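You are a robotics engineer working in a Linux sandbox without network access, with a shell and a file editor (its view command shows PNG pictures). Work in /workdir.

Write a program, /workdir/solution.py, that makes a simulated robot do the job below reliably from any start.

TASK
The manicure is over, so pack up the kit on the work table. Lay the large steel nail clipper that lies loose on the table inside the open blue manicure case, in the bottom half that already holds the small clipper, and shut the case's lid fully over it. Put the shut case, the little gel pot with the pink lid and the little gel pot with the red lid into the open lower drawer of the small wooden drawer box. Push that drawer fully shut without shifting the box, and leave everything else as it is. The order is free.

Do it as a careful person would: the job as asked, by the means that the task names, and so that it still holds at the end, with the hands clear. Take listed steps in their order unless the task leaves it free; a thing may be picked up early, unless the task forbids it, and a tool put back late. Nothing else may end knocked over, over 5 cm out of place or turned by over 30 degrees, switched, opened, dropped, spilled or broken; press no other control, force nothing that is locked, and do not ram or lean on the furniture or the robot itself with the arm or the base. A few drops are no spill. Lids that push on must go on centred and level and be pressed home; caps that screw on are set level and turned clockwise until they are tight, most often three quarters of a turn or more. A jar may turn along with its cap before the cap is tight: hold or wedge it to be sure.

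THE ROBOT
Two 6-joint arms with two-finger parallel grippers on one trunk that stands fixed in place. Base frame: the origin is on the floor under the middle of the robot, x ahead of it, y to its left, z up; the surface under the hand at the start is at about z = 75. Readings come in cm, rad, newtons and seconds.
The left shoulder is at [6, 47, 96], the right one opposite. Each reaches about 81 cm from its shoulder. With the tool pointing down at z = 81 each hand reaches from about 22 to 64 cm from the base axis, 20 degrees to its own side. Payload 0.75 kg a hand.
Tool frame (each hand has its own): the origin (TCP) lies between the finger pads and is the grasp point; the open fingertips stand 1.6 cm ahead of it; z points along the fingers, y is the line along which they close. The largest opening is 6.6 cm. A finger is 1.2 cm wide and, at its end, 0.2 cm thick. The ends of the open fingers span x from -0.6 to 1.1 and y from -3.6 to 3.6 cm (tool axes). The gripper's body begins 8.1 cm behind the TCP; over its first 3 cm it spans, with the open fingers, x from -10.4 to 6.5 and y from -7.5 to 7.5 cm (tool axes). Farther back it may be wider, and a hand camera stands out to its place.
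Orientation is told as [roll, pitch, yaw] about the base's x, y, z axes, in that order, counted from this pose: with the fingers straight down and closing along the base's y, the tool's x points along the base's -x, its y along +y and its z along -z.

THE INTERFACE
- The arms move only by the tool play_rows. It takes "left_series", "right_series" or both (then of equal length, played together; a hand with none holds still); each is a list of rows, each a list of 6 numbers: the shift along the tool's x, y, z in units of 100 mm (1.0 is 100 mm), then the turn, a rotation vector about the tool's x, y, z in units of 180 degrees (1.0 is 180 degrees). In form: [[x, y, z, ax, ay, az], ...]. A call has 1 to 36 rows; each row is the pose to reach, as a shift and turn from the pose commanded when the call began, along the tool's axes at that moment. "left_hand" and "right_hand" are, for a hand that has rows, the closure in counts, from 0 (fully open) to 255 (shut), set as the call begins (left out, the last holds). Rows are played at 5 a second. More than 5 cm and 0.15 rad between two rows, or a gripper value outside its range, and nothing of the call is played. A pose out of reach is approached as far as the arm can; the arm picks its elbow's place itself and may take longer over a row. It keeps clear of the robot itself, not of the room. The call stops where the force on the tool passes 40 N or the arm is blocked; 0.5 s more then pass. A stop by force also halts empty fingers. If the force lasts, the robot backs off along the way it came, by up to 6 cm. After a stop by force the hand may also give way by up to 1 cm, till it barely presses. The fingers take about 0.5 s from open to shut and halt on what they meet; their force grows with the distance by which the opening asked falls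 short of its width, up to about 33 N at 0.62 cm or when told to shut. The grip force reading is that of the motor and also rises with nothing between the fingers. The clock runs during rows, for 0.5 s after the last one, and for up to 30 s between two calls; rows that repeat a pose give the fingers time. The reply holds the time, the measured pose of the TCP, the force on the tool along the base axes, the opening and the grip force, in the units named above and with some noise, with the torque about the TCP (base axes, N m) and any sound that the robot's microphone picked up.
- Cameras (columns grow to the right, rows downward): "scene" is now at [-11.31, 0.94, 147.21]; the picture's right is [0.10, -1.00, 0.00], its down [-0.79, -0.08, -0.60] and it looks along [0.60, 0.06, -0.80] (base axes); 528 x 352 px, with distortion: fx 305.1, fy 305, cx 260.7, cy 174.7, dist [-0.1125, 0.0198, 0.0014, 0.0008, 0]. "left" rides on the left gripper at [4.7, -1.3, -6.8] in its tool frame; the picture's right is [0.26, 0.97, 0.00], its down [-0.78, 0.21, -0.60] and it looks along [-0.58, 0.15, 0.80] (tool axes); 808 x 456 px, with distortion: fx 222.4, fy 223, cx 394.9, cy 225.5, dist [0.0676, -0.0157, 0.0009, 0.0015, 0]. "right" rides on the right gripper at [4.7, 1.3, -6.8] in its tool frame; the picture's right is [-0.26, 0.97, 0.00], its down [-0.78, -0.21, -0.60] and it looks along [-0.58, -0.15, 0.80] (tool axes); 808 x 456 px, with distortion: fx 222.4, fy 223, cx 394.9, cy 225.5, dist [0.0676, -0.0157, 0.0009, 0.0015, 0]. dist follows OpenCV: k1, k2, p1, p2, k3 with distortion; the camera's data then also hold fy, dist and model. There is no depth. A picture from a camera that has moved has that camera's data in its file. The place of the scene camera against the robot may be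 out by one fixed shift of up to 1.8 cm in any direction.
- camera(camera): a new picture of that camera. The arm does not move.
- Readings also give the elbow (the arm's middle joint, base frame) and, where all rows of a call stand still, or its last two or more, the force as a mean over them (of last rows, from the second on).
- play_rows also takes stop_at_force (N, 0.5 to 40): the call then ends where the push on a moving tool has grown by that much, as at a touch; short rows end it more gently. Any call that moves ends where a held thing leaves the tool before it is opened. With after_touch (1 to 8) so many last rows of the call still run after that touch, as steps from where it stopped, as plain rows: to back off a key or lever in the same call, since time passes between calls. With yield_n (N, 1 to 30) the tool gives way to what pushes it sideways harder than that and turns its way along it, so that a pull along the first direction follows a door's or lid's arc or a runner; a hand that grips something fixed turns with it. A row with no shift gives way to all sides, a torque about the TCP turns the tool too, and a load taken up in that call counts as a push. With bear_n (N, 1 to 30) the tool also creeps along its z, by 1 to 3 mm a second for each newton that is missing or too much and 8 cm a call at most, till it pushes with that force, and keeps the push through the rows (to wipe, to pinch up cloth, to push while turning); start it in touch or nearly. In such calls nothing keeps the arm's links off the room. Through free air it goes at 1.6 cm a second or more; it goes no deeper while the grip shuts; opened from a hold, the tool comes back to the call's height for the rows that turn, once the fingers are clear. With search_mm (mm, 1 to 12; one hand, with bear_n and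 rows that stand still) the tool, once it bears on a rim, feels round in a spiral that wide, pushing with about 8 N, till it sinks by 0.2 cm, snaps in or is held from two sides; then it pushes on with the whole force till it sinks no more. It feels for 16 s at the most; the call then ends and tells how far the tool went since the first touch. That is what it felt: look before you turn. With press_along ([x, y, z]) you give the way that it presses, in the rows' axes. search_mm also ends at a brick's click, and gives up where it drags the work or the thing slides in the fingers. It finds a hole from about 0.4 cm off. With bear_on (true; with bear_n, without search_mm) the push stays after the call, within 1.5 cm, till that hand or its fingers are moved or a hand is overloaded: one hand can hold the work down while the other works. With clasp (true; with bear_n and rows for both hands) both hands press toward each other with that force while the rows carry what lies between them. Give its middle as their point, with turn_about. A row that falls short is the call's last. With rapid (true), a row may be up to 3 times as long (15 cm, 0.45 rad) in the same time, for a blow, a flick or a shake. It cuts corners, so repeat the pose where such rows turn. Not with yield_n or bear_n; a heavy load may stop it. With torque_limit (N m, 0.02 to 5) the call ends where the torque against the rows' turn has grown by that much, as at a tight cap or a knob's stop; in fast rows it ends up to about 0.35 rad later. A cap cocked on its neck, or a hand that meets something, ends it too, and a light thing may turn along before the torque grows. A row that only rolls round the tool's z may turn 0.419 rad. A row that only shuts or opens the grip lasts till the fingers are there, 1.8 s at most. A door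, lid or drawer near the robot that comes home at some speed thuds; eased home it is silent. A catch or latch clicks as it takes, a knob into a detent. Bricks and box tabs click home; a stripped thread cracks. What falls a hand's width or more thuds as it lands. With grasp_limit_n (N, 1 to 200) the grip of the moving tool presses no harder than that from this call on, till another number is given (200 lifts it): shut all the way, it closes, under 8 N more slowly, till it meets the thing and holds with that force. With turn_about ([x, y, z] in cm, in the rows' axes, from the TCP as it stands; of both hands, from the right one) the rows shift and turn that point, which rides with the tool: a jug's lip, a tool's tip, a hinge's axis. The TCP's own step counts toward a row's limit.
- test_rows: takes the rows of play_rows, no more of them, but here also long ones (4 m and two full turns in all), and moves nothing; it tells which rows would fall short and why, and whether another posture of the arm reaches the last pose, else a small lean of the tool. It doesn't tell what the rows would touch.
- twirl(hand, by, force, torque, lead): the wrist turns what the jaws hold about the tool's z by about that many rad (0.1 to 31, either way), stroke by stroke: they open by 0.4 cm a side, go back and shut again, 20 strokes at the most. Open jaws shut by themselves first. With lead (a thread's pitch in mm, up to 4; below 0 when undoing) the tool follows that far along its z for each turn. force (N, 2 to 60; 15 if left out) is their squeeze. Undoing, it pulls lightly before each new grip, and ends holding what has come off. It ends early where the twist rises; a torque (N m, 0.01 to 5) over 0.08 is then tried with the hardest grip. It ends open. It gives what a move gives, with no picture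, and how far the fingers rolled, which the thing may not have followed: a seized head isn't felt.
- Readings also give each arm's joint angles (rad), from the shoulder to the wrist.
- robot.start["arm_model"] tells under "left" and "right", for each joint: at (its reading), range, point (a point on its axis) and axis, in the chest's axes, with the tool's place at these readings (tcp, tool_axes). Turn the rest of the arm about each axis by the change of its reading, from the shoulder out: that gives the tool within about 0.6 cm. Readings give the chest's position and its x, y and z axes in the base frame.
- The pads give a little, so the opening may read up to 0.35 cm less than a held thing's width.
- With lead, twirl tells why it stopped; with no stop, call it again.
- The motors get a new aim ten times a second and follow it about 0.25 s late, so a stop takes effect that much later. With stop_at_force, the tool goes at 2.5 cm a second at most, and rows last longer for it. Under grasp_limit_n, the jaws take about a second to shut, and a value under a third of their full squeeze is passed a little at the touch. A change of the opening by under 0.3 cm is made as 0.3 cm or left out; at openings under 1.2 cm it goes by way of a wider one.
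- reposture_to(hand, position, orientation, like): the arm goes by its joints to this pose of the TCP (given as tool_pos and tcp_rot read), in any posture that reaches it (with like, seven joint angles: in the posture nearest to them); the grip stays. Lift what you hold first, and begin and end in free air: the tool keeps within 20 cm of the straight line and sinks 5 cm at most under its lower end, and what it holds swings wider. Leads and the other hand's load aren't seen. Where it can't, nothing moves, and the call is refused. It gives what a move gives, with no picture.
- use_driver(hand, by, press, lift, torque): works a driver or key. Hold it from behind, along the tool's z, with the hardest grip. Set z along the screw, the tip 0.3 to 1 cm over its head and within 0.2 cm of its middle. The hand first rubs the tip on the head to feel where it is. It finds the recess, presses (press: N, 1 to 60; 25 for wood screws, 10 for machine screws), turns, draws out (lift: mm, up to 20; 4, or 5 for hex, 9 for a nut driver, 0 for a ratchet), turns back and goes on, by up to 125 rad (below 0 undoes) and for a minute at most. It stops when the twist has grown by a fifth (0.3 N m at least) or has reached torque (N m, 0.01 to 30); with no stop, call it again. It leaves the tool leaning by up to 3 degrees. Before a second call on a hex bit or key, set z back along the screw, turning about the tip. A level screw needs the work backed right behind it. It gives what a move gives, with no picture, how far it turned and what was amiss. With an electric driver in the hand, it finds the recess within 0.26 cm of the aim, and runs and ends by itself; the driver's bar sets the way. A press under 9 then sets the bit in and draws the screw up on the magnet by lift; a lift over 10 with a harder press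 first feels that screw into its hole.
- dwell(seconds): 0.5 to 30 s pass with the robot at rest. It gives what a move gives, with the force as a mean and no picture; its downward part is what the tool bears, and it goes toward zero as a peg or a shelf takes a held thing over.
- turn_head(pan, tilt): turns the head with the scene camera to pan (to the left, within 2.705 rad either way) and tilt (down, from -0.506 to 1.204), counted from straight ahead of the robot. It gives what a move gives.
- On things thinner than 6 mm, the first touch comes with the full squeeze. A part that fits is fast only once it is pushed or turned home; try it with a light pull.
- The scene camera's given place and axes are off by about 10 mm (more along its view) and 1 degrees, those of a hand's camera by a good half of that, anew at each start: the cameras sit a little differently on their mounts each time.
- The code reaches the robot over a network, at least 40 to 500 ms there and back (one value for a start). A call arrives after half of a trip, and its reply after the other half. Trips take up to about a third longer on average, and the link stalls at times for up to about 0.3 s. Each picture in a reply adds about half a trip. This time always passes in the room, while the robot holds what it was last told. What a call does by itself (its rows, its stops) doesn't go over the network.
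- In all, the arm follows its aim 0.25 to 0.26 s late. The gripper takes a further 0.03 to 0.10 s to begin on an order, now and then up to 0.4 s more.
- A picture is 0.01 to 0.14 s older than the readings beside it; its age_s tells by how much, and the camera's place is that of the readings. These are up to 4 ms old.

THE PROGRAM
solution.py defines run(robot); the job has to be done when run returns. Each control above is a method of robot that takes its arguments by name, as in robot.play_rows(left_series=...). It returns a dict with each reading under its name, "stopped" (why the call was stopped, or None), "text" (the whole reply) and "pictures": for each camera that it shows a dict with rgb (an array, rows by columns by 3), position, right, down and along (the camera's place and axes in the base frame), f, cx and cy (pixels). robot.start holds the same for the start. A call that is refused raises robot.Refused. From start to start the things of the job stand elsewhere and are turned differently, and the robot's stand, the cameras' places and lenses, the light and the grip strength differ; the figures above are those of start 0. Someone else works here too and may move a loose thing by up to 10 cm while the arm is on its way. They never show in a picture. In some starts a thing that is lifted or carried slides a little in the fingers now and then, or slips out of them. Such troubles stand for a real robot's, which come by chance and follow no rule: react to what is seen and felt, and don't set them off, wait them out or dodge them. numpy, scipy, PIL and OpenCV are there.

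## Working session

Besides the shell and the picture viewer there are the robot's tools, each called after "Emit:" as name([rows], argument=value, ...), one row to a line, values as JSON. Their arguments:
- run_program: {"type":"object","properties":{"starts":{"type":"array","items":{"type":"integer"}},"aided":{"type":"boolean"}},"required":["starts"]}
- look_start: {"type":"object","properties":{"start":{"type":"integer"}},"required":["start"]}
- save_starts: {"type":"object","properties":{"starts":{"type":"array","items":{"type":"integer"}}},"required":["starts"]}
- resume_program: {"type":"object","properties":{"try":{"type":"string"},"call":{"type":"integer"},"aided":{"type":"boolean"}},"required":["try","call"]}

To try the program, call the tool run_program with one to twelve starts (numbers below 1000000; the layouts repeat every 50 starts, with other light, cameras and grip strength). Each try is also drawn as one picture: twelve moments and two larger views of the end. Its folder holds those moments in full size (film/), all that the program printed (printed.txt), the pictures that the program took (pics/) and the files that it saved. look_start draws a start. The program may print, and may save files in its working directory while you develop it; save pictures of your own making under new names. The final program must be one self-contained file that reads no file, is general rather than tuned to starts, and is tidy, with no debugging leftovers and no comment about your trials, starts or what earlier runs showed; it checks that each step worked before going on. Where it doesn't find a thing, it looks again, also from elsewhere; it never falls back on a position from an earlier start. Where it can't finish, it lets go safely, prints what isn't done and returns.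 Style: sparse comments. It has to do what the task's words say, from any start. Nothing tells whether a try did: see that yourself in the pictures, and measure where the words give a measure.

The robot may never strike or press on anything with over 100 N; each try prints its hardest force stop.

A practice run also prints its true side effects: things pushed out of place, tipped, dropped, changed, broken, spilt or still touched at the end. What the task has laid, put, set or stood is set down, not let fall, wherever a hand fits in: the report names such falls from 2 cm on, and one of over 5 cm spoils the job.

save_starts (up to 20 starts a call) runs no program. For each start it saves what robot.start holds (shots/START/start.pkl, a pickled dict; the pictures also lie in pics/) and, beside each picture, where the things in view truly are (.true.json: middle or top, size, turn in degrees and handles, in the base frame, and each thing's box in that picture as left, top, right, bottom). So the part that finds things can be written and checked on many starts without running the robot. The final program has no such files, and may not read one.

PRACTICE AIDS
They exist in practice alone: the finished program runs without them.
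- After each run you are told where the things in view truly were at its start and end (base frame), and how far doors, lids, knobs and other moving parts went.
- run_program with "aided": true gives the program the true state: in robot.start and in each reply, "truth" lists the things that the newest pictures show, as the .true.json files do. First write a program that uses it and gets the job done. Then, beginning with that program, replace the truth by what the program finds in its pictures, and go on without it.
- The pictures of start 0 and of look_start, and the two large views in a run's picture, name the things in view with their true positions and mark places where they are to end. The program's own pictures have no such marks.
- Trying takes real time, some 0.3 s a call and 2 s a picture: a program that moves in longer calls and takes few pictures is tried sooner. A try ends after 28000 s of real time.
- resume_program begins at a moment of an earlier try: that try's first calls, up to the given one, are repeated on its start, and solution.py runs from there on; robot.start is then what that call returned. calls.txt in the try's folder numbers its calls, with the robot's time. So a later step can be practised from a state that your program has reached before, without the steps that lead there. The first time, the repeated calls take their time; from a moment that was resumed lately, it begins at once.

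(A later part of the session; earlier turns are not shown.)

Emit:
run_program(starts=[19,21,23,26,27,28,29,30], aided=true)

```text
start 19: the program ran to its end; ended at 274 s after 167 calls; force stops 0; side effects: none; picture: runs/020_start19/film.png
truly, at the start (base frame, cm): large nail clipper middle [54.7, -31.4, 75.1], turned -2.0 degrees; manicure case middle [53.2, -17.4, 75.7], turned 172.0 degrees; blue manicure case lid middle [52.5, -21.5, 79.1], turned to 92.3 degrees (shut 0.0, open 180.0); inside of the drawer box lower drawer top [49.8, 10.0, 76.6], turned -90.0 degrees; pink gel pot middle [42.0, 32.0, 76.0], turned -90.0 degrees; red gel pot middle [32.0, 30.0, 76.0], turned -90.0 degrees; drawer box lower drawer middle [49.5, 10.0, 77.8], slid to 14.0 (shut 0.0, open 14.5); red gel pot lid middle [32.0, 30.0, 76.9], turned -90.0 degrees; pink gel pot lid middle [42.0, 32.0, 76.9], turned -90.0 degrees; blue set pusher elastic middle [52.7, -21.6, 81.0], slid to -0.0 (shut 0.0, open 0.6); blue set ear pick elastic middle [52.8, -21.4, 79.9], slid to -0.0 (shut 0.0, open 0.6); blue set tweezers elastic middle [52.8, -21.3, 78.8], slid to -0.0 (shut 0.0, open 0.6); blue set file elastic middle [52.8, -21.2, 77.5], slid to -0.0 (shut 0.0, open 0.6); blue set small nail clipper lever middle [54.0, -18.9, 75.8], turned to -0.0 degrees (shut 0.0, open 174.0); blue set small nail clipper jaw middle [54.1, -18.9, 75.7], turned to -0.0 degrees (shut 0.0, open 2.0); blue set large clipper elastic middle [54.8, -16.3, 75.6], slid to -0.0 (shut 0.0, open 0.6)
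truly, at the end (base frame, cm): drawer box lower drawer middle [63.5, 10.0, 77.8], slid to 0.0 (shut 0.0, open 14.5); gold ring middle [51.0, 35.7, 75.2], turned -90.0 degrees; gel brush middle [52.3, -50.1, 75.4], turned -86.0 degrees; silver ring middle [52.1, 33.1, 75.2], turned -90.0 degrees; lid middle [59.5, 32.5, 79.8], turned -70.0 degrees; soak bowl middle [57.5, 46.5, 78.4], turned -90.0 degrees; dial middle [61.0, -50.0, 79.8], turned to 0.0 degrees (shut 0.0, open 355.0); practice nail on a white stand middle [45.0, -68.0, 76.6], turned -90.0 degrees; night light switch middle [38.5, -75.0, 81.4], turned to -10.0 degrees (shut -10.0, open 10.0); body butter jar middle [59.5, 32.5, 77.5], turned -70.0 degrees; blue gel pot lid middle [61.5, -39.9, 76.9], turned -76.0 degrees; kitchen timer middle [61.0, -50.0, 76.7], turned -90.0 degrees; blue gel pot middle [61.5, -39.9, 76.0], turned -76.0 degrees; night light middle [38.2, -75.0, 77.3], turned -90.0 degrees; practice nail on a black stand middle [45.0, -73.0, 76.6], turned -90.0 degrees; trinket dish middle [56.0, -66.5, 76.2], turned -90.0 degrees
truly, parts that move: blue manicure case lid turns from 0 (shut) to 180 (open) degrees: 92.3 at the start, 0.4 to 93.9 on the way, 1 at the end; drawer box lower drawer slides from 0 (shut) to 145 (open) mm: 140 at the start, 0 to 140 on the way, 0 at the end; blue set pusher elastic slides from 0 (shut) to 6 (open) mm: -0 at the start, -0 to -0 on the way, -0 at the end; blue set ear pick elastic slides from 0 (shut) to 6 (open) mm: -0 at the start, -0 to -0 on the way, -0 at the end; blue set tweezers elastic slides from 0 (shut) to 6 (open) mm: -0 at the start, -0 to -0 on the way, -0 at the end; blue set file elastic slides from 0 (shut) to 6 (open) mm: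 -0 at the start, -0 to -0 on the way, -0 at the end; blue set small nail clipper lever turns from 0 (shut) to 174 (open) degrees: -0 at the start, -0 to -0 on the way, -0 at the end; blue set small nail clipper jaw turns from 0 (shut) to 2 (open) degrees: -0 at the start, -0 to -0 on the way, -0 at the end

start 21: the program ran to its end; ended at 348 s after 171 calls; force stops 0; side effects: none; picture: runs/020_start21/film.png
truly, at the start (base frame, cm): large nail clipper middle [45.1, -32.2, 75.1], turned 173.0 degrees; manicure case middle [28.9, -29.6, 75.7], turned -111.0 degrees; blue manicure case lid middle [32.8, -31.1, 79.1], turned to 92.3 degrees (shut 0.0, open 180.0); inside of the drawer box lower drawer top [44.8, 10.0, 76.6], turned -90.0 degrees; pink gel pot middle [37.0, 32.0, 76.0], turned -90.0 degrees; red gel pot middle [27.0, 30.0, 76.0], turned -90.0 degrees; drawer box lower drawer middle [44.5, 10.0, 77.8], slid to 14.0 (shut 0.0, open 14.5); blue set ear pick elastic middle [32.7, -30.8, 79.9], slid to -0.0 (shut 0.0, open 0.6); drawer box upper drawer middle [58.5, 10.0, 84.4], slid to 0.0 (shut 0.0, open 14.5); blue set tweezers elastic middle [32.6, -30.8, 78.8], slid to -0.0 (shut 0.0, open 0.6); blue set file elastic middle [32.5, -30.8, 77.5], slid to -0.0 (shut 0.0, open 0.6); blue set small clipper elastic middle [30.6, -28.7, 75.7], slid to 0.24 (shut 0.0, open 0.6); blue set small nail clipper lever middle [30.5, -29.1, 75.8], turned to -0.0 degrees (shut 0.0, open 174.0); pink gel pot lid middle [37.0, 32.0, 76.9], turned -90.0 degrees; blue set small nail clipper jaw middle [30.5, -29.0, 75.7], turned to -0.0 degrees (shut 0.0, open 2.0); small nail clipper middle [30.7, -28.5, 75.5], turned -111.0 degrees
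truly, at the end (base frame, cm): drawer box lower drawer middle [58.4, 10.0, 77.8], slid to 0.06 (shut 0.0, open 14.5); gold ring middle [46.0, 35.7, 75.2], turned -90.0 degrees; gel brush middle [47.3, -50.0, 75.4], turned -86.0 degrees; silver ring middle [47.1, 33.1, 75.2], turned -90.0 degrees; lid middle [54.5, 32.5, 79.8], turned -70.0 degrees; soak bowl middle [52.5, 46.5, 78.4], turned -90.0 degrees; dial middle [56.0, -50.0, 79.8], turned to 0.0 degrees (shut 0.0, open 355.0); body butter jar middle [54.5, 32.5, 77.5], turned -70.0 degrees; blue gel pot lid middle [56.5, -39.9, 76.9], turned -76.0 degrees; kitchen timer middle [56.0, -50.0, 76.7], turned -90.0 degrees; blue gel pot middle [56.5, -39.9, 76.0], turned -76.0 degrees; practice nail on a white stand middle [40.0, -68.0, 76.6], turned -90.0 degrees; night light switch middle [33.6, -75.0, 81.4], turned to -10.0 degrees (shut -10.0, open 10.0); brush pot middle [59.5, -58.5, 79.9], turned -90.0 degrees; night light middle [33.2, -75.0, 77.3], turned -90.0 degrees; kettle switch middle [63.8, -46.7, 78.8], turned to 0.0 degrees (shut 0.0, open 14.0)
truly, parts that move: blue manicure case lid turns from 0 (shut) to 180 (open) degrees: 92.3 at the start, 0.3 to 94.4 on the way, 1 at the end; drawer box lower drawer slides from 0 (shut) to 145 (open) mm: 140 at the start, 0.6 to 140 on the way, 0.6 at the end; blue set ear pick elastic slides from 0 (shut) to 6 (open) mm: -0 at the start, -0 to -0 on the way, -0 at the end; drawer box upper drawer slides from 0 (shut) to 145 (open) mm: 0 at the start, 0 to 0 on the way, 0 at the end; blue set tweezers elastic slides from 0 (shut) to 6 (open) mm: -0 at the start, -0 to -0 on the way, -0 at the end; blue set file elastic slides from 0 (shut) to 6 (open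) mm: -0 at the start, -0 to -0 on the way, -0 at the end; blue set small clipper elastic slides from 0 (shut) to 6 (open) mm: 2.4 at the start, 2.4 to 2.4 on the way, 2.4 at the end; blue set small nail clipper lever turns from 0 (shut) to 174 (open) degrees: -0 at the start, -0 to -0 on the way, -0 at the end

start 23: the program ran to its end; ended at 297 s after 173 calls; force stops 0; side effects: none; picture: runs/020_start23/film.png
truly, at the start (base frame, cm): large nail clipper middle [56.5, -27.5, 75.1], turned 25.0 degrees; manicure case middle [37.5, -26.1, 75.7], turned 96.0 degrees; blue manicure case lid middle [33.4, -26.5, 79.1], turned to 92.3 degrees (shut 0.0, open 180.0); inside of the drawer box lower drawer top [49.8, 10.0, 76.6], turned -90.0 degrees; pink gel pot middle [42.0, 32.0, 76.0], turned -90.0 degrees; red gel pot middle [32.0, 30.0, 76.0], turned -90.0 degrees; drawer box lower drawer middle [49.5, 10.0, 77.8], slid to 14.0 (shut 0.0, open 14.5); blue set tweezers elastic middle [33.6, -26.7, 78.8], slid to -0.0 (shut 0.0, open 0.6); blue set file elastic middle [33.8, -26.7, 77.5], slid to -0.0 (shut 0.0, open 0.6); blue case clasp button middle [40.7, -25.7, 76.2], slid to -0.0 (shut 0.0, open 0.2); blue set large clipper elastic middle [39.0, -27.4, 75.6], slid to -0.0 (shut 0.0, open 0.6); blue set small nail clipper lever middle [36.3, -27.2, 75.8], turned to -0.0 degrees (shut 0.0, open 174.0); blue set spare elastic middle [37.7, -27.5, 75.5], slid to -0.0 (shut 0.0, open 0.6); blue set small nail clipper jaw middle [36.3, -27.3, 75.7], turned to -0.0 degrees (shut 0.0, open 2.0); blue set small clipper elastic middle [36.4, -27.7, 75.7], slid to 0.24 (shut 0.0, open 0.6); small nail clipper middle [36.4, -27.8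, 75.5], turned 96.0 degrees
truly, at the end (base frame, cm): drawer box lower drawer middle [63.5, 10.0, 77.8], slid to 0.0 (shut 0.0, open 14.5); gold ring middle [51.0, 35.7, 75.2], turned -90.0 degrees; gel brush middle [52.3, -50.1, 75.4], turned -86.0 degrees; silver ring middle [52.1, 33.1, 75.2], turned -90.0 degrees; lid middle [59.5, 32.5, 79.8], turned -70.0 degrees; soak bowl middle [57.5, 46.5, 78.4], turned -90.0 degrees; dial middle [61.0, -50.0, 79.8], turned to 0.0 degrees (shut 0.0, open 355.0); practice nail on a white stand middle [45.0, -68.0, 76.6], turned -90.0 degrees; blue gel pot lid middle [61.5, -39.9, 76.9], turned -76.0 degrees; body butter jar middle [59.5, 32.5, 77.5], turned -70.0 degrees; night light switch middle [38.5, -75.0, 81.4], turned to -10.0 degrees (shut -10.0, open 10.0); kitchen timer middle [61.0, -50.0, 76.7], turned -90.0 degrees; blue gel pot middle [61.5, -39.9, 76.0], turned -76.0 degrees; night light middle [38.2, -75.0, 77.3], turned -90.0 degrees; practice nail on a black stand middle [45.0, -73.0, 76.6], turned -90.0 degrees; trinket dish middle [56.0, -66.5, 76.2], turned -90.0 degrees
truly, parts that move: blue manicure case lid turns from 0 (shut) to 180 (open) degrees: 92.3 at the start, -0 to 94.3 on the way, 1 at the end; drawer box lower drawer slides from 0 (shut) to 145 (open) mm: 140 at the start, -0 to 140 on the way, 0 at the end; blue set tweezers elastic slides from 0 (shut) to 6 (open) mm: -0 at the start, -0 to -0 on the way, -0 at the end; blue set file elastic slides from 0 (shut) to 6 (open) mm: -0 at the start, -0 to -0 on the way, -0 at the end; blue case clasp button slides from 0 (shut) to 2 (open) mm: -0 at the start, -0 to -0 on the way, -0 at the end; blue set large clipper elastic slides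 from 0 (shut) to 6 (open) mm: -0 at the start, -0 to 2 on the way, 2 at the end; blue set small nail clipper lever turns from 0 (shut) to 174 (open) degrees: -0 at the start, -0 to -0 on the way, -0 at the end; blue set spare elastic slides from 0 (shut) to 6 (open) mm: -0 at the start, -0 to -0 on the way, -0 at the end

start 26: the program ran to its end; ended at 329 s after 170 calls; force stops 0; side effects: none; picture: runs/020_start26/film.png
truly, at the start (base frame, cm): large nail clipper middle [41.1, -29.2, 75.1], turned 11.0 degrees; manicure case middle [27.3, -6.7, 75.7], turned -156.0 degrees; blue manicure case lid middle [29.0, -10.6, 79.1], turned to 92.3 degrees (shut 0.0, open 180.0); inside of the drawer box lower drawer top [44.8, 15.0, 76.6], turned -90.0 degrees; pink gel pot middle [37.0, 37.0, 76.0], turned -90.0 degrees; red gel pot middle [27.0, 35.0, 76.0], turned -90.0 degrees; drawer box lower drawer middle [44.5, 15.0, 77.8], slid to 14.0 (shut 0.0, open 14.5); blue set ear pick elastic middle [29.1, -10.3, 79.9], slid to -0.0 (shut 0.0, open 0.6); blue set tweezers elastic middle [29.1, -10.3, 78.8], slid to -0.0 (shut 0.0, open 0.6); blue set file elastic middle [29.0, -10.1, 77.5], slid to -0.0 (shut 0.0, open 0.6); blue set small nail clipper lever middle [28.8, -7.5, 75.8], turned to -0.0 degrees (shut 0.0, open 174.0); blue set small clipper elastic middle [29.2, -7.4, 75.7], slid to 0.24 (shut 0.0, open 0.6); blue set small nail clipper jaw middle [28.9, -7.5, 75.7], turned to -0.0 degrees (shut 0.0, open 2.0); small nail clipper middle [29.3, -7.3, 75.5], turned -156.0 degrees; blue set spare elastic middle [28.7, -6.2, 75.5], slid to -0.0 (shut 0.0, open 0.6); blue set large clipper elastic middle [28.1, -4.9, 75.6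], slid to -0.0 (shut 0.0, open 0.6)
truly, at the end (base frame, cm): drawer box lower drawer middle [58.5, 15.0, 77.8], slid to 0.0 (shut 0.0, open 14.5); gold ring middle [46.0, 40.7, 75.2], turned -90.0 degrees; gel brush middle [47.3, -45.1, 75.4], turned -86.0 degrees; silver ring middle [47.1, 38.1, 75.2], turned -90.0 degrees; lid middle [54.5, 37.5, 79.8], turned -70.0 degrees; dial middle [56.0, -45.0, 79.8], turned to 0.0 degrees (shut 0.0, open 355.0); practice nail on a white stand middle [40.0, -63.0, 76.6], turned -90.0 degrees; night light switch middle [33.6, -70.0, 81.4], turned to -10.0 degrees (shut -10.0, open 10.0); body butter jar middle [54.5, 37.5, 77.5], turned -70.0 degrees; soak bowl middle [52.5, 51.5, 78.4], turned -90.0 degrees; kitchen timer middle [56.0, -45.0, 76.7], turned -90.0 degrees; blue gel pot lid middle [56.5, -34.9, 76.9], turned -76.0 degrees; night light middle [33.2, -70.0, 77.3], turned -90.0 degrees; blue gel pot middle [56.5, -34.9, 76.0], turned -76.0 degrees; practice nail on a black stand middle [40.0, -68.0, 76.6], turned -90.0 degrees; trinket dish middle [51.0, -61.5, 76.2], turned -90.0 degrees
truly, parts that move: blue manicure case lid turns from 0 (shut) to 180 (open) degrees: 92.3 at the start, 0.4 to 94.1 on the way, 1 at the end; drawer box lower drawer slides from 0 (shut) to 145 (open) mm: 140 at the start, 0 to 140 on the way, 0 at the end; blue set ear pick elastic slides from 0 (shut) to 6 (open) mm: -0 at the start, -0 to -0 on the way, -0 at the end; blue set tweezers elastic slides from 0 (shut) to 6 (open) mm: -0 at the start, -0 to -0 on the way, -0 at the end; blue set file elastic slides from 0 (shut) to 6 (open) mm: -0 at the start, -0 to -0 on the way, -0 at the end; blue set small nail clipper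 lever turns from 0 (shut) to 174 (open) degrees: -0 at the start, -0 to -0 on the way, -0 at the end; blue set small clipper elastic slides from 0 (shut) to 6 (open) mm: 2.4 at the start, 2.4 to 2.4 on the way, 2.4 at the end; blue set small nail clipper jaw turns from 0 (shut) to 2 (open) degrees: -0 at the start, -0 to -0 on the way, -0 at the end

start 27: the program ran to its end; ended at 319 s after 190 calls; force stops 0; side effects: none; picture: runs/020_start27/film.png
truly, at the start (base frame, cm): large nail clipper middle [41.2, -26.1, 75.1], turned 146.0 degrees; manicure case middle [49.3, -4.3, 75.7], turned -178.0 degrees; blue manicure case lid middle [49.4, -8.4, 79.1], turned to 92.3 degrees (shut 0.0, open 180.0); inside of the drawer box lower drawer top [44.8, 15.0, 76.6], turned -90.0 degrees; pink gel pot middle [37.0, 37.0, 76.0], turned -90.0 degrees; red gel pot middle [27.0, 35.0, 76.0], turned -90.0 degrees; drawer box lower drawer middle [44.5, 15.0, 77.8], slid to 14.0 (shut 0.0, open 14.5); blue set pusher elastic middle [49.6, -8.4, 81.0], slid to -0.0 (shut 0.0, open 0.6); blue set ear pick elastic middle [49.6, -8.3, 79.9], slid to -0.0 (shut 0.0, open 0.6); blue set tweezers elastic middle [49.6, -8.2, 78.8], slid to -0.0 (shut 0.0, open 0.6); blue set file elastic middle [49.6, -8.0, 77.5], slid to -0.0 (shut 0.0, open 0.6); blue case clasp button middle [49.2, -1.1, 76.2], slid to -0.0 (shut 0.0, open 0.2); blue set small nail clipper lever middle [50.3, -5.6, 75.8], turned to -0.0 degrees (shut 0.0, open 174.0); blue set small nail clipper jaw middle [50.4, -5.6, 75.7], turned to -0.0 degrees (shut 0.0, open 2.0); blue set small clipper elastic middle [50.8, -5.5, 75.7], slid to 0.24 (shut 0.0, open 0.6); blue set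 large clipper elastic middle [50.7, -2.8, 75.6], slid to -0.0 (shut 0.0, open 0.6)
truly, at the end (base frame, cm): drawer box lower drawer middle [58.5, 15.0, 77.8], slid to 0.0 (shut 0.0, open 14.5); gold ring middle [46.0, 40.7, 75.2], turned -90.0 degrees; gel brush middle [47.3, -45.0, 75.4], turned -86.0 degrees; silver ring middle [47.1, 38.1, 75.2], turned -90.0 degrees; lid middle [54.5, 37.5, 79.8], turned -70.0 degrees; dial middle [56.0, -45.0, 79.8], turned to 0.0 degrees (shut 0.0, open 355.0); practice nail on a white stand middle [40.0, -63.0, 76.6], turned -90.0 degrees; night light switch middle [33.6, -70.0, 81.4], turned to -10.0 degrees (shut -10.0, open 10.0); body butter jar middle [54.5, 37.5, 77.5], turned -70.0 degrees; kitchen timer middle [56.0, -45.0, 76.7], turned -90.0 degrees; soak bowl middle [52.5, 51.5, 78.4], turned -90.0 degrees; blue gel pot lid middle [56.5, -34.9, 76.9], turned -76.0 degrees; night light middle [33.2, -70.0, 77.3], turned -90.0 degrees; blue gel pot middle [56.5, -34.9, 76.0], turned -76.0 degrees; practice nail on a black stand middle [40.0, -68.0, 76.6], turned -90.0 degrees; trinket dish middle [51.0, -61.5, 76.2], turned -90.0 degrees
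truly, parts that move: blue manicure case lid turns from 0 (shut) to 180 (open) degrees: 92.3 at the start, -0 to 92.3 on the way, 1 at the end; drawer box lower drawer slides from 0 (shut) to 145 (open) mm: 140 at the start, -0 to 140 on the way, 0 at the end; blue set pusher elastic slides from 0 (shut) to 6 (open) mm: -0 at the start, -0 to 0.1 on the way, -0 at the end; blue set ear pick elastic slides from 0 (shut) to 6 (open) mm: -0 at the start, -0 to -0 on the way, -0 at the end; blue set tweezers elastic slides from 0 (shut) to 6 (open) mm: -0 at the start, -0 to -0 on the way, -0 at the end; blue set file elastic slides from 0 (shut) to 6 (open) mm: -0 at the start, -0 to -0 on the way, -0 at the end; blue case clasp button slides from 0 (shut) to 2 (open) mm: -0 at the start, -0 to -0 on the way, -0 at the end; blue set small nail clipper lever turns from 0 (shut) to 174 (open) degrees: -0 at the start, -0 to -0 on the way, -0 at the end

start 28: the program ran to its end; ended at 245 s after 101 calls; force stops 0; side effects: none; picture: runs/020_start28/film.png
truly, at the start (base frame, cm): large nail clipper middle [37.9, -31.9, 75.1], turned 69.0 degrees; manicure case middle [35.6, 0.4, 75.7], turned 127.0 degrees; blue manicure case lid middle [32.3, -2.1, 79.1], turned to 92.3 degrees (shut 0.0, open 180.0); inside of the drawer box lower drawer top [39.8, 20.0, 76.6], turned -90.0 degrees; pink gel pot middle [32.0, 42.0, 76.0], turned -90.0 degrees; drawer box lower drawer middle [39.5, 20.0, 77.8], slid to 14.0 (shut 0.0, open 14.5); lid middle [49.5, 42.5, 79.8], turned -70.0 degrees; body butter jar middle [49.5, 42.5, 77.5], turned -70.0 degrees; silver ring middle [42.1, 43.1, 75.2], turned -90.0 degrees; gold ring middle [41.0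, 45.7, 75.2], turned -90.0 degrees; pink gel pot lid middle [32.0, 42.0, 76.9], turned -90.0 degrees; drawer box upper drawer middle [53.5, 20.0, 84.4], slid to 0.0 (shut 0.0, open 14.5); blue set small nail clipper lever middle [35.1, -1.2, 75.8], turned to -0.0 degrees (shut 0.0, open 174.0); blue set small clipper elastic middle [35.4, -1.6, 75.7], slid to 0.24 (shut 0.0, open 0.6); blue set small nail clipper jaw middle [35.2, -1.3, 75.7], turned to -0.0 degrees (shut 0.0, open 2.0); small nail clipper middle [35.5, -1.7, 75.5], turned 127.0 degrees
truly, at the end (base frame, cm): manicure case middle [35.7, 0.4, 75.5], turned 127.0 degrees; blue manicure case lid middle [35.7, 0.4, 76.8], turned to 1.0 degrees (shut 0.0, open 180.0); inside of the drawer box lower drawer top [39.8, 20.0, 76.6], turned -90.0 degrees; pink gel pot middle [32.0, 42.0, 76.0], turned -90.0 degrees; drawer box lower drawer middle [39.5, 20.0, 77.8], slid to 14.0 (shut 0.0, open 14.5); pink gel pot lid middle [32.0, 42.0, 76.9], turned -90.0 degrees; red gel pot lid middle [22.0, 40.0, 76.9], turned -90.0 degrees; gel brush middle [42.3, -40.0, 75.4], turned -86.0 degrees; dial middle [51.0, -40.0, 79.8], turned to 0.0 degrees (shut 0.0, open 355.0); practice nail on a white stand middle [35.0, -58.0, 76.6], turned -90.0 degrees; lid middle [49.5, 42.5, 79.8], turned -70.0 degrees; night light switch middle [28.6, -65.0, 81.4], turned to -10.0 degrees (shut -10.0, open 10.0); kitchen timer middle [51.0, -40.0, 76.7], turned -90.0 degrees; body butter jar middle [49.5, 42.5, 77.5], turned -70.0 degrees; night light middle [28.2, -65.0, 77.3], turned -90.0 degrees; trinket dish middle [46.0, -56.5, 76.2], turned -90.0 degrees
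truly, parts that move: blue manicure case lid turns from 0 (shut) to 180 (open) degrees: 92.3 at the start, 0.5 to 93.5 on the way, 1 at the end; drawer box lower drawer slides from 0 (shut) to 145 (open) mm: 140 at the start, 140 to 140 on the way, 140 at the end; drawer box upper drawer slides from 0 (shut) to 145 (open) mm: 0 at the start, 0 to 0 on the way, 0 at the end; blue set small nail clipper lever turns from 0 (shut) to 174 (open) degrees: -0 at the start, -0 to -0 on the way, -0 at the end; blue set small clipper elastic slides from 0 (shut) to 6 (open) mm: 2.4 at the start, 2.4 to 2.4 on the way, 2.4 at the end; blue set small nail clipper jaw turns from 0 (shut) to 2 (open) degrees: -0 at the start, -0 to -0 on the way, -0 at the end; blue set spare elastic slides from 0 (shut) to 6 (open) mm: -0 at the start, -0 to -0 on the way, -0 at the end; blue set large clipper elastic slides from 0 (shut) to 6 (open) mm: -0 at the start, -0 to 2 on the way, 2 at the end
Not done: putting the case into the drawer, putting the pots into the drawer, shutting the drawer (too many attempts have failed).

start 29: the program ran to its end; ended at 286 s after 169 calls; force stops 0; side effects: none; picture: runs/020_start29/film.png
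truly, at the start (base frame, cm): large nail clipper middle [43.4, -30.0, 75.1], turned -105.0 degrees; manicure case middle [36.0, -14.4, 75.7], turned 135.0 degrees; blue manicure case lid middle [33.1, -17.3, 79.1], turned to 92.3 degrees (shut 0.0, open 180.0); inside of the drawer box lower drawer top [44.8, 20.0, 76.6], turned -90.0 degrees; pink gel pot middle [37.0, 42.0, 76.0], turned -90.0 degrees; red gel pot middle [27.0, 40.0, 76.0], turned -90.0 degrees; drawer box lower drawer middle [44.5, 20.0, 77.8], slid to 14.0 (shut 0.0, open 14.5); drawer box upper drawer middle [58.5, 20.0, 84.4], slid to 0.0 (shut 0.0, open 14.5); blue case clasp button middle [38.3, -12.2, 76.2], slid to -0.0 (shut 0.0, open 0.2); blue set small nail clipper lever middle [35.8, -16.0, 75.8], turned to -0.0 degrees (shut 0.0, open 174.0); blue set small nail clipper jaw middle [35.9, -16.1, 75.7], turned to -0.0 degrees (shut 0.0, open 2.0); small drawer box middle [61.0, 20.0, 82.1], turned -90.0 degrees; blue set large clipper elastic middle [38.0, -14.5, 75.6], slid to -0.0 (shut 0.0, open 0.6); blue set small clipper elastic middle [36.1, -16.4, 75.7], slid to 0.24 (shut 0.0, open 0.6); blue set spare elastic middle [37.0, -15.4, 75.5], slid to -0.0 (shut 0.0, open 0.6); small nail clipper middle [36.2, -16.5, 75.5], turned 135.0 degrees
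truly, at the end (base frame, cm): drawer box lower drawer middle [58.5, 20.0, 77.8], slid to 0.0 (shut 0.0, open 14.5); night light switch middle [33.6, -65.0, 81.4], turned to -10.0 degrees (shut -10.0, open 10.0); gel brush middle [47.3, -40.0, 75.4], turned -86.0 degrees; practice nail on a white stand middle [40.0, -58.0, 76.6], turned -90.0 degrees; gold ring middle [46.0, 45.7, 75.2], turned -90.0 degrees; silver ring middle [47.1, 43.1, 75.2], turned -90.0 degrees; night light middle [33.2, -65.0, 77.3], turned -90.0 degrees; lid middle [54.5, 42.5, 79.8], turned -70.0 degrees; dial middle [56.0, -40.0, 79.8], turned to 0.0 degrees (shut 0.0, open 355.0); practice nail on a black stand middle [40.0, -63.0, 76.6], turned -90.0 degrees; body butter jar middle [54.5, 42.5, 77.5], turned -70.0 degrees; kitchen timer middle [56.0, -40.0, 76.7], turned -90.0 degrees; trinket dish middle [51.0, -56.5, 76.2], turned -90.0 degrees; lid middle [51.0, -70.0, 96.0], turned -90.0 degrees; brush pot middle [59.5, -48.5, 79.9], turned -90.0 degrees; practice nail on a green stand middle [40.0, -68.0, 76.6], turned -90.0 degrees
truly, parts that move: blue manicure case lid turns from 0 (shut) to 180 (open) degrees: 92.3 at the start, -0 to 94.2 on the way, 1 at the end; drawer box lower drawer slides from 0 (shut) to 145 (open) mm: 140 at the start, -0 to 140 on the way, 0 at the end; drawer box upper drawer slides from 0 (shut) to 145 (open) mm: 0 at the start, 0 to 0 on the way, 0 at the end; blue case clasp button slides from 0 (shut) to 2 (open) mm: -0 at the start, -0 to -0 on the way, -0 at the end; blue set small nail clipper lever turns from 0 (shut) to 174 (open) degrees: -0 at the start, -0 to -0 on the way, -0 at the end; blue set small nail clipper jaw turns from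 0 (shut) to 2 (open) degrees: -0 at the start, -0 to -0 on the way, -0 at the end; blue set large clipper elastic slides from 0 (shut) to 6 (open) mm: -0 at the start, -0 to 2.1 on the way, 2 at the end; blue set small clipper elastic slides from 0 (shut) to 6 (open) mm: 2.4 at the start, 2.4 to 2.4 on the way, 2.4 at the end

start 30: the program ran to its end; ended at 306 s after 173 calls; force stops 0; side effects: none; picture: runs/020_start30/film.png
truly, at the start (base frame, cm): large nail clipper middle [46.3, -35.4, 75.1], turned -96.0 degrees; manicure case middle [45.0, -15.6, 75.7], turned -119.0 degrees; blue manicure case lid middle [48.6, -17.6, 79.1], turned to 92.3 degrees (shut 0.0, open 180.0); inside of the drawer box lower drawer top [44.8, 10.0, 76.6], turned -90.0 degrees; pink gel pot middle [37.0, 32.0, 76.0], turned -90.0 degrees; red gel pot middle [27.0, 30.0, 76.0], turned -90.0 degrees; drawer box lower drawer middle [44.5, 10.0, 77.8], slid to 14.0 (shut 0.0, open 14.5); blue set pusher elastic middle [48.7, -17.4, 81.0], slid to -0.0 (shut 0.0, open 0.6); blue set ear pick elastic middle [48.6, -17.4, 79.9], slid to -0.0 (shut 0.0, open 0.6); blue set tweezers elastic middle [48.5, -17.3, 78.8], slid to -0.0 (shut 0.0, open 0.6); blue case clasp button middle [42.2, -14.1, 76.2], slid to -0.0 (shut 0.0, open 0.2); blue set file elastic middle [48.4, -17.2, 77.5], slid to -0.0 (shut 0.0, open 0.6); blue set large clipper elastic middle [44.4, -13.7, 75.6], slid to -0.0 (shut 0.0, open 0.6); blue set small nail clipper lever middle [46.6, -15.4, 75.8], turned to -0.0 degrees (shut 0.0, open 174.0); blue set spare elastic middle [45.7, -14.3, 75.5], slid to -0.0 (shut 0.0, open 0.6); blue set small nail clipper jaw middle [46.6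, -15.3, 75.7], turned to -0.0 degrees (shut 0.0, open 2.0)
truly, at the end (base frame, cm): drawer box lower drawer middle [58.5, 10.0, 77.8], slid to 0.0 (shut 0.0, open 14.5); gold ring middle [46.0, 35.7, 75.2], turned -90.0 degrees; silver ring middle [47.1, 33.1, 75.2], turned -90.0 degrees; gel brush middle [47.3, -50.1, 75.4], turned -86.0 degrees; lid middle [54.5, 32.5, 79.8], turned -70.0 degrees; soak bowl middle [52.5, 46.5, 78.4], turned -90.0 degrees; dial middle [56.0, -50.0, 79.8], turned to 0.0 degrees (shut 0.0, open 355.0); body butter jar middle [54.5, 32.5, 77.5], turned -70.0 degrees; blue gel pot lid middle [56.5, -39.9, 76.9], turned -76.0 degrees; kitchen timer middle [56.0, -50.0, 76.7], turned -90.0 degrees; blue gel pot middle [56.5, -39.9, 76.0], turned -76.0 degrees; practice nail on a white stand middle [40.0, -68.0, 76.6], turned -90.0 degrees; night light switch middle [33.5, -75.0, 81.4], turned to -10.0 degrees (shut -10.0, open 10.0); night light middle [33.2, -75.0, 77.3], turned -90.0 degrees; brush pot middle [59.5, -58.5, 79.9], turned -90.0 degrees; trinket dish middle [51.0, -66.5, 76.2], turned -90.0 degrees
truly, parts that move: blue manicure case lid turns from 0 (shut) to 180 (open) degrees: 92.3 at the start, 0.6 to 97.7 on the way, 1 at the end; drawer box lower drawer slides from 0 (shut) to 145 (open) mm: 140 at the start, -0 to 140 on the way, 0 at the end; blue set pusher elastic slides from 0 (shut) to 6 (open) mm: -0 at the start, -0 to -0 on the way, -0 at the end; blue set ear pick elastic slides from 0 (shut) to 6 (open) mm: -0 at the start, -0 to -0 on the way, -0 at the end; blue set tweezers elastic slides from 0 (shut) to 6 (open) mm: -0 at the start, -0 to -0 on the way, -0 at the end; blue case clasp button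 slides from 0 (shut) to 2 (open) mm: -0 at the start, -0 to -0 on the way, -0 at the end; blue set file elastic slides from 0 (shut) to 6 (open) mm: -0 at the start, -0 to -0 on the way, -0 at the end; blue set large clipper elastic slides from 0 (shut) to 6 (open) mm: -0 at the start, -0 to 2.1 on the way, 1.9 at the end
```

```bash
cd /workdir/dev; ls; ls ..; wc -l src/*.py; python3 rep.py 020 2>&1 | head -80
```

```text
_all.py
a.png
base0.py
build.sh
e1.py
e2.py
e3.py
e4.py
ed.py
err.pkl
front.pkl
harness.py
lay.py
lib.py
m0.png
m12.png
m24.png
m36.png
m48.png
mkfront.py
mont.py
rep.py
show.py
src
t1.py
t10.py
t11.py
t12.py
t13.py
t14.py
t15.py
t16.py
t17.py
t18.py
t19.py
t2.py
t20.py
t21.py
t22.py
t23.py
t24.py
t25.py
t26.py
t3.py
t30.py
t31.py
t32.py
t33.py
t4.py
t5.py
t6.py
t7.py
t8.py
t9.py
views.py
vis0.py
x1.py
x2.py
x3.py
x4.py
dev
pics
runs
shots
solution.py
start0
  125 src/10_base.py
  231 src/20_arm.py
  172 src/30_view.py
  186 src/40_case.py
  103 src/50_small.py
  233 src/55_drawer.py
   98 src/60_room.py
  162 src/70_search.py
  195 src/80_kit.py
  194 src/85_stow.py
   69 src/88_shut.py
   71 src/90_job.py
 1839 total
020_start19 clip@16 lid@48 press@51 hand@58 take@58 set@64 take@82 set@89 pot@102 pot@122 pot@143 front 2.13/0.77 front 0.02/0.77 letgo@166
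    end: out 0.0 box shift 0.0 0.0 manicure [-6.8 -4.2] z77.1 t0 pink [-10.2   3.2] z77.6 t0 red [-5.   4.8] z77.6 t0 lid 1.0 clip-case [75.7 -8.   7. ]
020_start21 clip@16 lid@48 press@51 hand@58 take@58 set@64 take@84 set@91 pot@106 pot@126 pot@146 front 1.75/0.79 front 0.08/0.78 letgo@170
    end: out 0.06 box shift -0.0 0.0 manicure [-6.9 -4.3] z77.1 t0 pink [-5.2  4.3] z77.6 t0 red [-10.2   3.7] z77.6 t0 lid 1.0 clip-case [75.8 89.   9. ]
020_start23 clip@16 lid@46 press@49 hand@57 take@57 set@63 take@80 set@86 pot@100 pot@122 pot@143 front 2.10/0.79 front 0.02/0.78 letgo@172
    end: out -0.0 box shift 0.0 0.0 manicure [-6.9 -4.1] z77.1 t0 pink [-10.   4.] z77.6 t0 red [-4.8  4.9] z77.6 t0 lid 1.0 clip-case [ 75.7 177.    7. ]
020_start26 clip@16 lid@49 press@52 hand@59 take@59 set@65 take@83 set@91 pot@105 pot@126 pot@148 front 2.97/0.75 front 0.01/0.75 letgo@169
    end: out 0.0 box shift 0.0 0.0 manicure [-6.9 -4.1] z77.1 t0 pink [-10.1   3.8] z77.6 t0 red [-5.   4.9] z77.6 t0 lid 1.0 clip-case [  75.7 -156.     7. ]
020_start27 drag@16 clip@32 lid@65 press@68 hand@75 take@75 set@81 take@99 set@106 pot@120 pot@143 pot@164 front 2.47/0.78 front 0.00/0.77 letgo@189
    low: drawer@155:0.46
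    end: out -0.0 box shift 0.0 0.0 manicure [-7.  -4.1] z77.1 t0 pink [-10.3   3.2] z77.6 t0 red [-5.6  4.7] z77.6 t0 lid 1.0 clip-case [  75.8 -179.     8. ]
020_start28 clip@16 lid@50 press@53 letgo@100
    low: case@36:None
    printed: Not done: putting the case into the drawer, putting the pots into the drawer, shutting the drawer (too many attempts have failed).
    end: out 14.0 box shift 0.0 0.0 manicure [-11.3 -19.6] z75.5 t0 pink [-15.  22.] z76.0 t0 red [-25.  20.] z76.0 t0 lid 1.0 clip-case [ 75.7 -54.    7. ]
020_start29 clip@16 lid@48 press@51 hand@59 take@59 set@65 take@84 set@92 pot@105 pot@127 pot@147 front 2.50/0.78 [165:heard: thud] front 0.02/0.77 letgo@168
    end: out -0.0 box shift 0.0 0.0 manicure [-6.8 -4.3] z77.1 t0 pink [-10.2   3.6] z77.6 t0 red [-5.3  4.6] z77.6 t0 lid 1.0 clip-case [ 75.8 134.    8. ]
020_start30 clip@16 lid@48 press@51 hand@58 take@58 set@65 take@83 set@89 pot@103 pot@124 pot@147 front 2.21/0.78 front -0.00/0.77 letgo@172
    low: drawer@138:0.47
    end: out -0.0 box shift 0.0 0.0 manicure [-7.1 -4.4] z77.1 t0 pink [-4.4  4.8] z77.6 t0 red [-9.8  3.8] z77.6 t0 lid 1.0 clip-case [75.8 61.   7. ]
```

```bash
cd /workdir/dev; cat src/85_stow.py src/90_job.py
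```

```text
CASE_SPOT = np.array([-6.6, -4.3, 0.0])
POT_SPOTS = np.array([[-5.0, 5.0, 0.0], [-10.0, 4.0, 0.0]])


class Stowage:
    """Carries the shut case and the pots into the drawer."""

    def __init__(self, room, search, left, right):
        self.room, self.search, self.left, self.right = room, search, left, right
        self.pots_set_down = 0

    def case_spot(self, yaw):
        drawer = self.room.drawer
        return Case(drawer.world(CASE_SPOT)[:2], drawer.yaw + yaw, 0.0, 0.0, FLOOR)

    def stowing_grips(self):
        """The left hand's grips on the case that suit the drawer, each with its fault and the case's turn there."""
        room = self.room
        solids = room.solids(without=(room.case,))
        options = [least((room.fault(self.left, self.case_spot(yaw).place(grip), MAX_OPENING, solids), grip, yaw) for yaw in FLIPS)
                   for grip in CASE_GRIPS]
        return [option for option in options if option[0] < least(options)[0] + 2.0]

    def best_grip(self, arm, case, grips, solids):
        return least((option[0] + self.room.fault(arm, case.place(option[1]), MAX_OPENING, solids), *option[1:]) for option in grips)

    def advance_case(self):
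        """Bring the case a step nearer to its place. True once it lies in the drawer."""
        room, grips = self.room, self.stowing_grips()
        limit = least(grips)[0] + 1.5

        def in_reach():
            fault = self.best_grip(self.left, room.case, grips, room.solids(without=(room.case,)))[0]
            return room.drawer.holds(room.case.xy) or fault < limit

        arm, other = (self.left, self.right) if in_reach() else (self.right, self.left)
        self.search.park(other)
        case = self.search.case(arm)
        if not case.is_shut():
            raise Lost("the case has sprung open")
        if room.drawer.holds(case.xy):
            return True
        if arm is self.left and in_reach():
            _, grip, yaw = self.best_grip(arm, case, grips, room.solids(without=(case,)))
            tip, R = self.case_spot(yaw).place(grip)
            if not any(self.search.into_drawer(arm, (tip + 11.0 * UP - 2.0 * heading(room.drawer.yaw), R))):
                raise Trouble("the drawer cannot be made out")
            self.take_case(arm, grip)
            self.set_case(arm, self.case_spot(yaw), 7.5)
        elif arm is self.right and not in_reach():
            self.hand_over(case, grips)
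        return False

    def plan_handover(self, case, stowing):
        """Cost, the right hand's grip, and a place for the case where the left hand can take it."""
        room, arm = self.room, self.right
        solids = room.solids(without=(case,))
        grips = [(room.fault(arm, case.place(g), MAX_OPENING, solids) + 0.5 * tilt_of(g[1]), g) for g in CASE_GRIPS]
        grips = [option for option in grips if option[0] < least(grips)[0] + 0.8]
        best = (np.inf, None, None)
        for xy in sorted(grid(np.arange(24, 52, 2), np.arange(-16, 10, 2)), key=lambda xy: np.linalg.norm(xy - case.xy)):
            if max(np.linalg.norm(xy - a.shoulder[:2]) for a in (self.left, arm)) > 70 or room.drawer.holds(xy):
                continue
            for yaw in np.arange(0, np.pi, np.pi / 8):
                spot = Case(xy, yaw, 0.0, 0.0)
                outline = spot.world(SHELL[::4])
                gap = room.gap(outline, solids)
                if gap < 2.5 or outline[:, 0].min() < room.edge + 1.5:
                    continue
                cost = excess(4.0, gap, 1.5) + 0.02 * np.linalg.norm(xy - case.xy)
                if cost + least(grips)[0] + least(stowing)[0] < best[0]:
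                    cost += self.best_grip(self.left, spot, stowing, solids)[0]
                    for turned in (spot, replace(spot, yaw=yaw + np.pi)) * int(cost + least(grips)[0] < best[0]):
                        fault, grip = self.best_grip(arm, turned, grips, solids)
                        best = least([best, (cost + fault, grip, turned)])
        return best

    def hand_over(self, case, stowing):
        _, grip, spot = self.plan_handover(case, stowing)
        if spot is None:
            raise Lost("there is no place to hand the case over")
        self.take_case(self.right, grip)
        self.set_case(self.right, spot, 2.5)

    def set_case(self, arm, spot, rise):
        try:
            self.room.travel(arm, raised(spot.place(arm.load.grip), rise), height=TABLE + 2.0)
            self.lower(arm, spot.place(self.refresh_grip(arm)), rise - 0.5)
        except Trouble:
            self.note_case(arm.load.origin if arm.holds() else arm.pose(), arm.load.grip)
            raise
        self.note_case(arm.pose(), arm.load.grip)
        release(arm, MAX_OPENING)

    def note_case(self, pose, grip):
        """Remember the case where a hand at this pose leaves it."""
        frame = pose[1] @ grip[1].T
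        xy = (pose[0] - frame @ grip[0])[:2]
        self.room.case = Case(xy, np.arctan2(frame[1, 0], frame[0, 0]), 0.0, 0.0, self.room.floor(xy))

    def take_case(self, arm, grip):
        room, case = self.room, self.room.case
        room.travel(arm, raised(case.place(grip), 5.5), opening=MAX_OPENING, without=(case,))
        for height, radius in ((2.7, 2.5), (2.7, 0.0)):
            view = arm.look()
            seen, fix = find_shut_case(view, case, radius, case.floor) if radius else fit_shut_case(view, case)
            if seen.score < 0.6 or abs(wrap(seen.yaw - case.yaw)) > 0.5:
                raise Trouble("the case is not where it was")
            arm.learn(view, fix)
            room.case = case = seen
            arm.settle(raised(case.place(grip), height), within=(0.4, 0.12, 0.6))
        pose = case.place(grip)
        arm.move(pose, step=0.5)
        if (arm.miss(pose) > (0.9, 0.6, 0.6)).any():
            raise Trouble("the fingers did not get past the case")
        if not 5.4 < arm.grip(0.0) < 6.4:
            raise Trouble("the case was missed")
        tip, R = arm.pose()
        arm.load = Load((case.local(tip) * [1, 0, 1], grip[1]), SHUT_BLOCK, arm.opening(), (tip, R))
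        room.case = None

    def refresh_grip(self, arm):
        """See how the case now sits between the fingers."""
        (place, axes), view = arm.load.grip, arm.look()
        tip, R = view.tip_pose()
        view = view.shifted(vec_of(axes @ R.T), np.zeros(3))
        view.load, view.spread = None, np.array([0.03, 0.15, 0.6])
        origin = view.tip_pose()[0] - place
        case, fix = fit_shut_case(view, Case(origin[:2], 0.0, 0.0, 0.0, origin[2] - 1.0))
        if case.score > 0.5:
            tip, R = view.fixed(fix).tip_pose()
            arm.load.grip = case.local(tip), case.axes().T @ R
        return arm.load.grip

    def lower(self, arm, pose, rise):
        arm.move(raised(pose, rise), step=1.5)
        arm.settle(raised(pose, rise), within=(0.4, 0.4, 0.8))
        if arm.touch_down(pose) > 1.4:
            raise Trouble("the load does not get down to its place")

    def pot_spot(self, local):
        return Pot(self.room.drawer.world(local)[:2], FLOOR)

    def plan_pot(self, pot):
        """Fault, the hand's tilt, its yaw for taking the pot, the place in the drawer and its yaw there."""
        room, arm = self.room, self.left
        solids, yaws = room.solids(without=(pot,)), np.arange(12) * np.pi / 6
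        rim = POT_RADIUS * np.array([heading(a) for a in yaws])

        def crowding(local):
            gap = room.gap(at(self.pot_spot(local).xy, FLOOR + 1) + rim, solids)
            return excess(1.1, gap, 0.3) + np.min(0.6 * np.linalg.norm(local - POT_SPOTS, axis=1) + [0, 0.4])

        places = []
        for cost, p in sorted(((crowding(p), p) for p in grid(np.arange(-11, -3), np.arange(-8, 9), [0])), key=lambda o: o[0]):
            if len(places) < 6 and all(np.linalg.norm(p - other) > 1.2 for _, other in places):
                places.append((cost, p))
        options = []
        for tilt in np.array([-30, -20, -10, 0, 10, 20, 30]) * DEG:
            put = least((cost + room.fault(arm, self.pot_spot(p).held(yaw, tilt), 4.6, solids), p, yaw) for cost, p in places for yaw in yaws)
            pick = least((room.fault(arm, pot.held(yaw, tilt), 6.0, solids, 2.4) + 0.1 * abs(wrap(yaw - put[2])), yaw) for yaw in yaws)
            options.append((pick[0] + put[0] + 0.3 * abs(tilt), tilt, pick[1], *put[1:]))
        return least(options)

    def advance_pots(self):
        """Put one more pot into the drawer. True once two stand in it."""
        room, arm = self.room, self.left
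        if self.search.count_pots(arm, self.pots_set_down) >= 2:
            return True
        try:
            pot = self.search.pot(arm)
        except Lost:
            if self.pots_set_down >= 2:
                return True
            raise
        _, tilt, pick_yaw, place, put_yaw = self.plan_pot(pot)
        room.travel(arm, raised(pot.held(pick_yaw, tilt), 5.0), opening=MAX_OPENING, without=(pot,))
        pot = self.search.sight_pot(arm, arm.look(), pot, 2.0)
        if pot is None:
            raise Trouble("the pot is not where it was")
        pose = pot.held(pick_yaw, tilt)
        arm.move(raised(pose, 2.5), step=1.2, opening=6.0)
        arm.settle(raised(pose, 2.5), within=(0.2, 0.4, 0.6))
        arm.move(pose, step=0.6)
        if not 3.2 < arm.grip(0.0) < 4.2:
            raise Trouble("the pot was missed")
        arm.load = Load(Pot(np.zeros(2), 0.0).held(0.0, tilt), POT_BLOCKS[:1] * [1.2, 1.2, 1], arm.opening(), arm.pose())
        room.pots.remove(pot)
        room.travel(arm, raised(self.pot_spot(place + [-3, 0, 0]).held(put_yaw, tilt), 7.5))
        self.search.sight_drawer(arm, arm.look(), 1.2, 0.1)
        self.lower(arm, self.pot_spot(place).held(put_yaw, tilt), 7.0)
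        self.pots_set_down += 1
        release(arm, 4.7)
        return False
class Job:
    def __init__(self, robot):
        self.robot = robot
        self.left, self.right = self.arms = Arm(robot, "left"), Arm(robot, "right")
        self.room = Room()
        self.search = Search(robot, self.room, self.arms)
        self.kit = Kit(self.room, self.search, self.left, self.right)
        self.stowage = Stowage(self.room, self.search, self.left, self.right)
        self.closer = Closer(self.room, self.left)

    def prepare(self):
        self.robot.turn_head(pan=-0.1, tilt=0.92)
        for arm in self.arms:
            arm.reposture(PARKED[arm.side])
            pictures = []
            for shift in ([0, 0, 0], [-2, 10 * arm.sign, -4], [-4, 18 * arm.sign, -8]):
                if pictures:
                    arm.move((PARKED[arm.side][0] + shift, pointing(0.0, -0.25)))
                pictures.append(arm.picture())
                arm.mount, quality = find_mount(pictures, arm.sign)
                if quality > 0.85:
                    break
        scene = self.search.scene()
        self.room.edge = table_edge(scene)
        self.room.case = next(iter(self.search.case_hints(scene, TABLE_LOW, TABLE_HIGH)), None)
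        self.search.drawer(self.left)
        self.room.pots = self.search.loose_pots(scene, TABLE_LOW, TABLE_HIGH)
        self.search.park(self.left)
        return True

    def let_go(self):
        """Put back whatever is still held and lift the hands clear."""
        for arm in self.arms:
            with suppress(Trouble):
                if arm.holds():
                    self.room.travel(arm, raised(arm.load.origin, 2.5))
                    arm.touch_down(arm.load.origin)
            with suppress(Trouble):
                if arm.holds() or arm.pose()[0][2] < CRUISE - 1:
                    release(arm, max(arm.opening(), 0.0) + 1.2)
            arm.load = None

    def pursue(self, advance, tries):
        """Repeat a step, each time from a fresh look, till it tells that its aim is reached."""
        for _ in range(tries):
            try:
                if advance():
                    return
            except Lost:
                raise
            except Trouble as trouble:
                print(f"Trying again: {trouble}.")
                self.let_go()
        raise Lost("too many attempts have failed")


def run(robot):
    job = Job(robot)
    steps = [("finding the drawer", job.prepare), ("packing and shutting the case", job.kit.advance),
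             ("putting the case into the drawer", job.stowage.advance_case),
             ("putting the pots into the drawer", job.stowage.advance_pots), ("shutting the drawer", job.closer.advance)]
    for index, (_, advance) in enumerate(steps):
        try:
            job.pursue(advance, 14)
        except (Trouble, robot.Refused) as trouble:
            print(f"Not done: {', '.join(name for name, _ in steps[index:])} ({trouble}).")
            break
    job.let_go()
    for arm in job.arms:
        with suppress(Trouble):
            job.search.park(arm)
```

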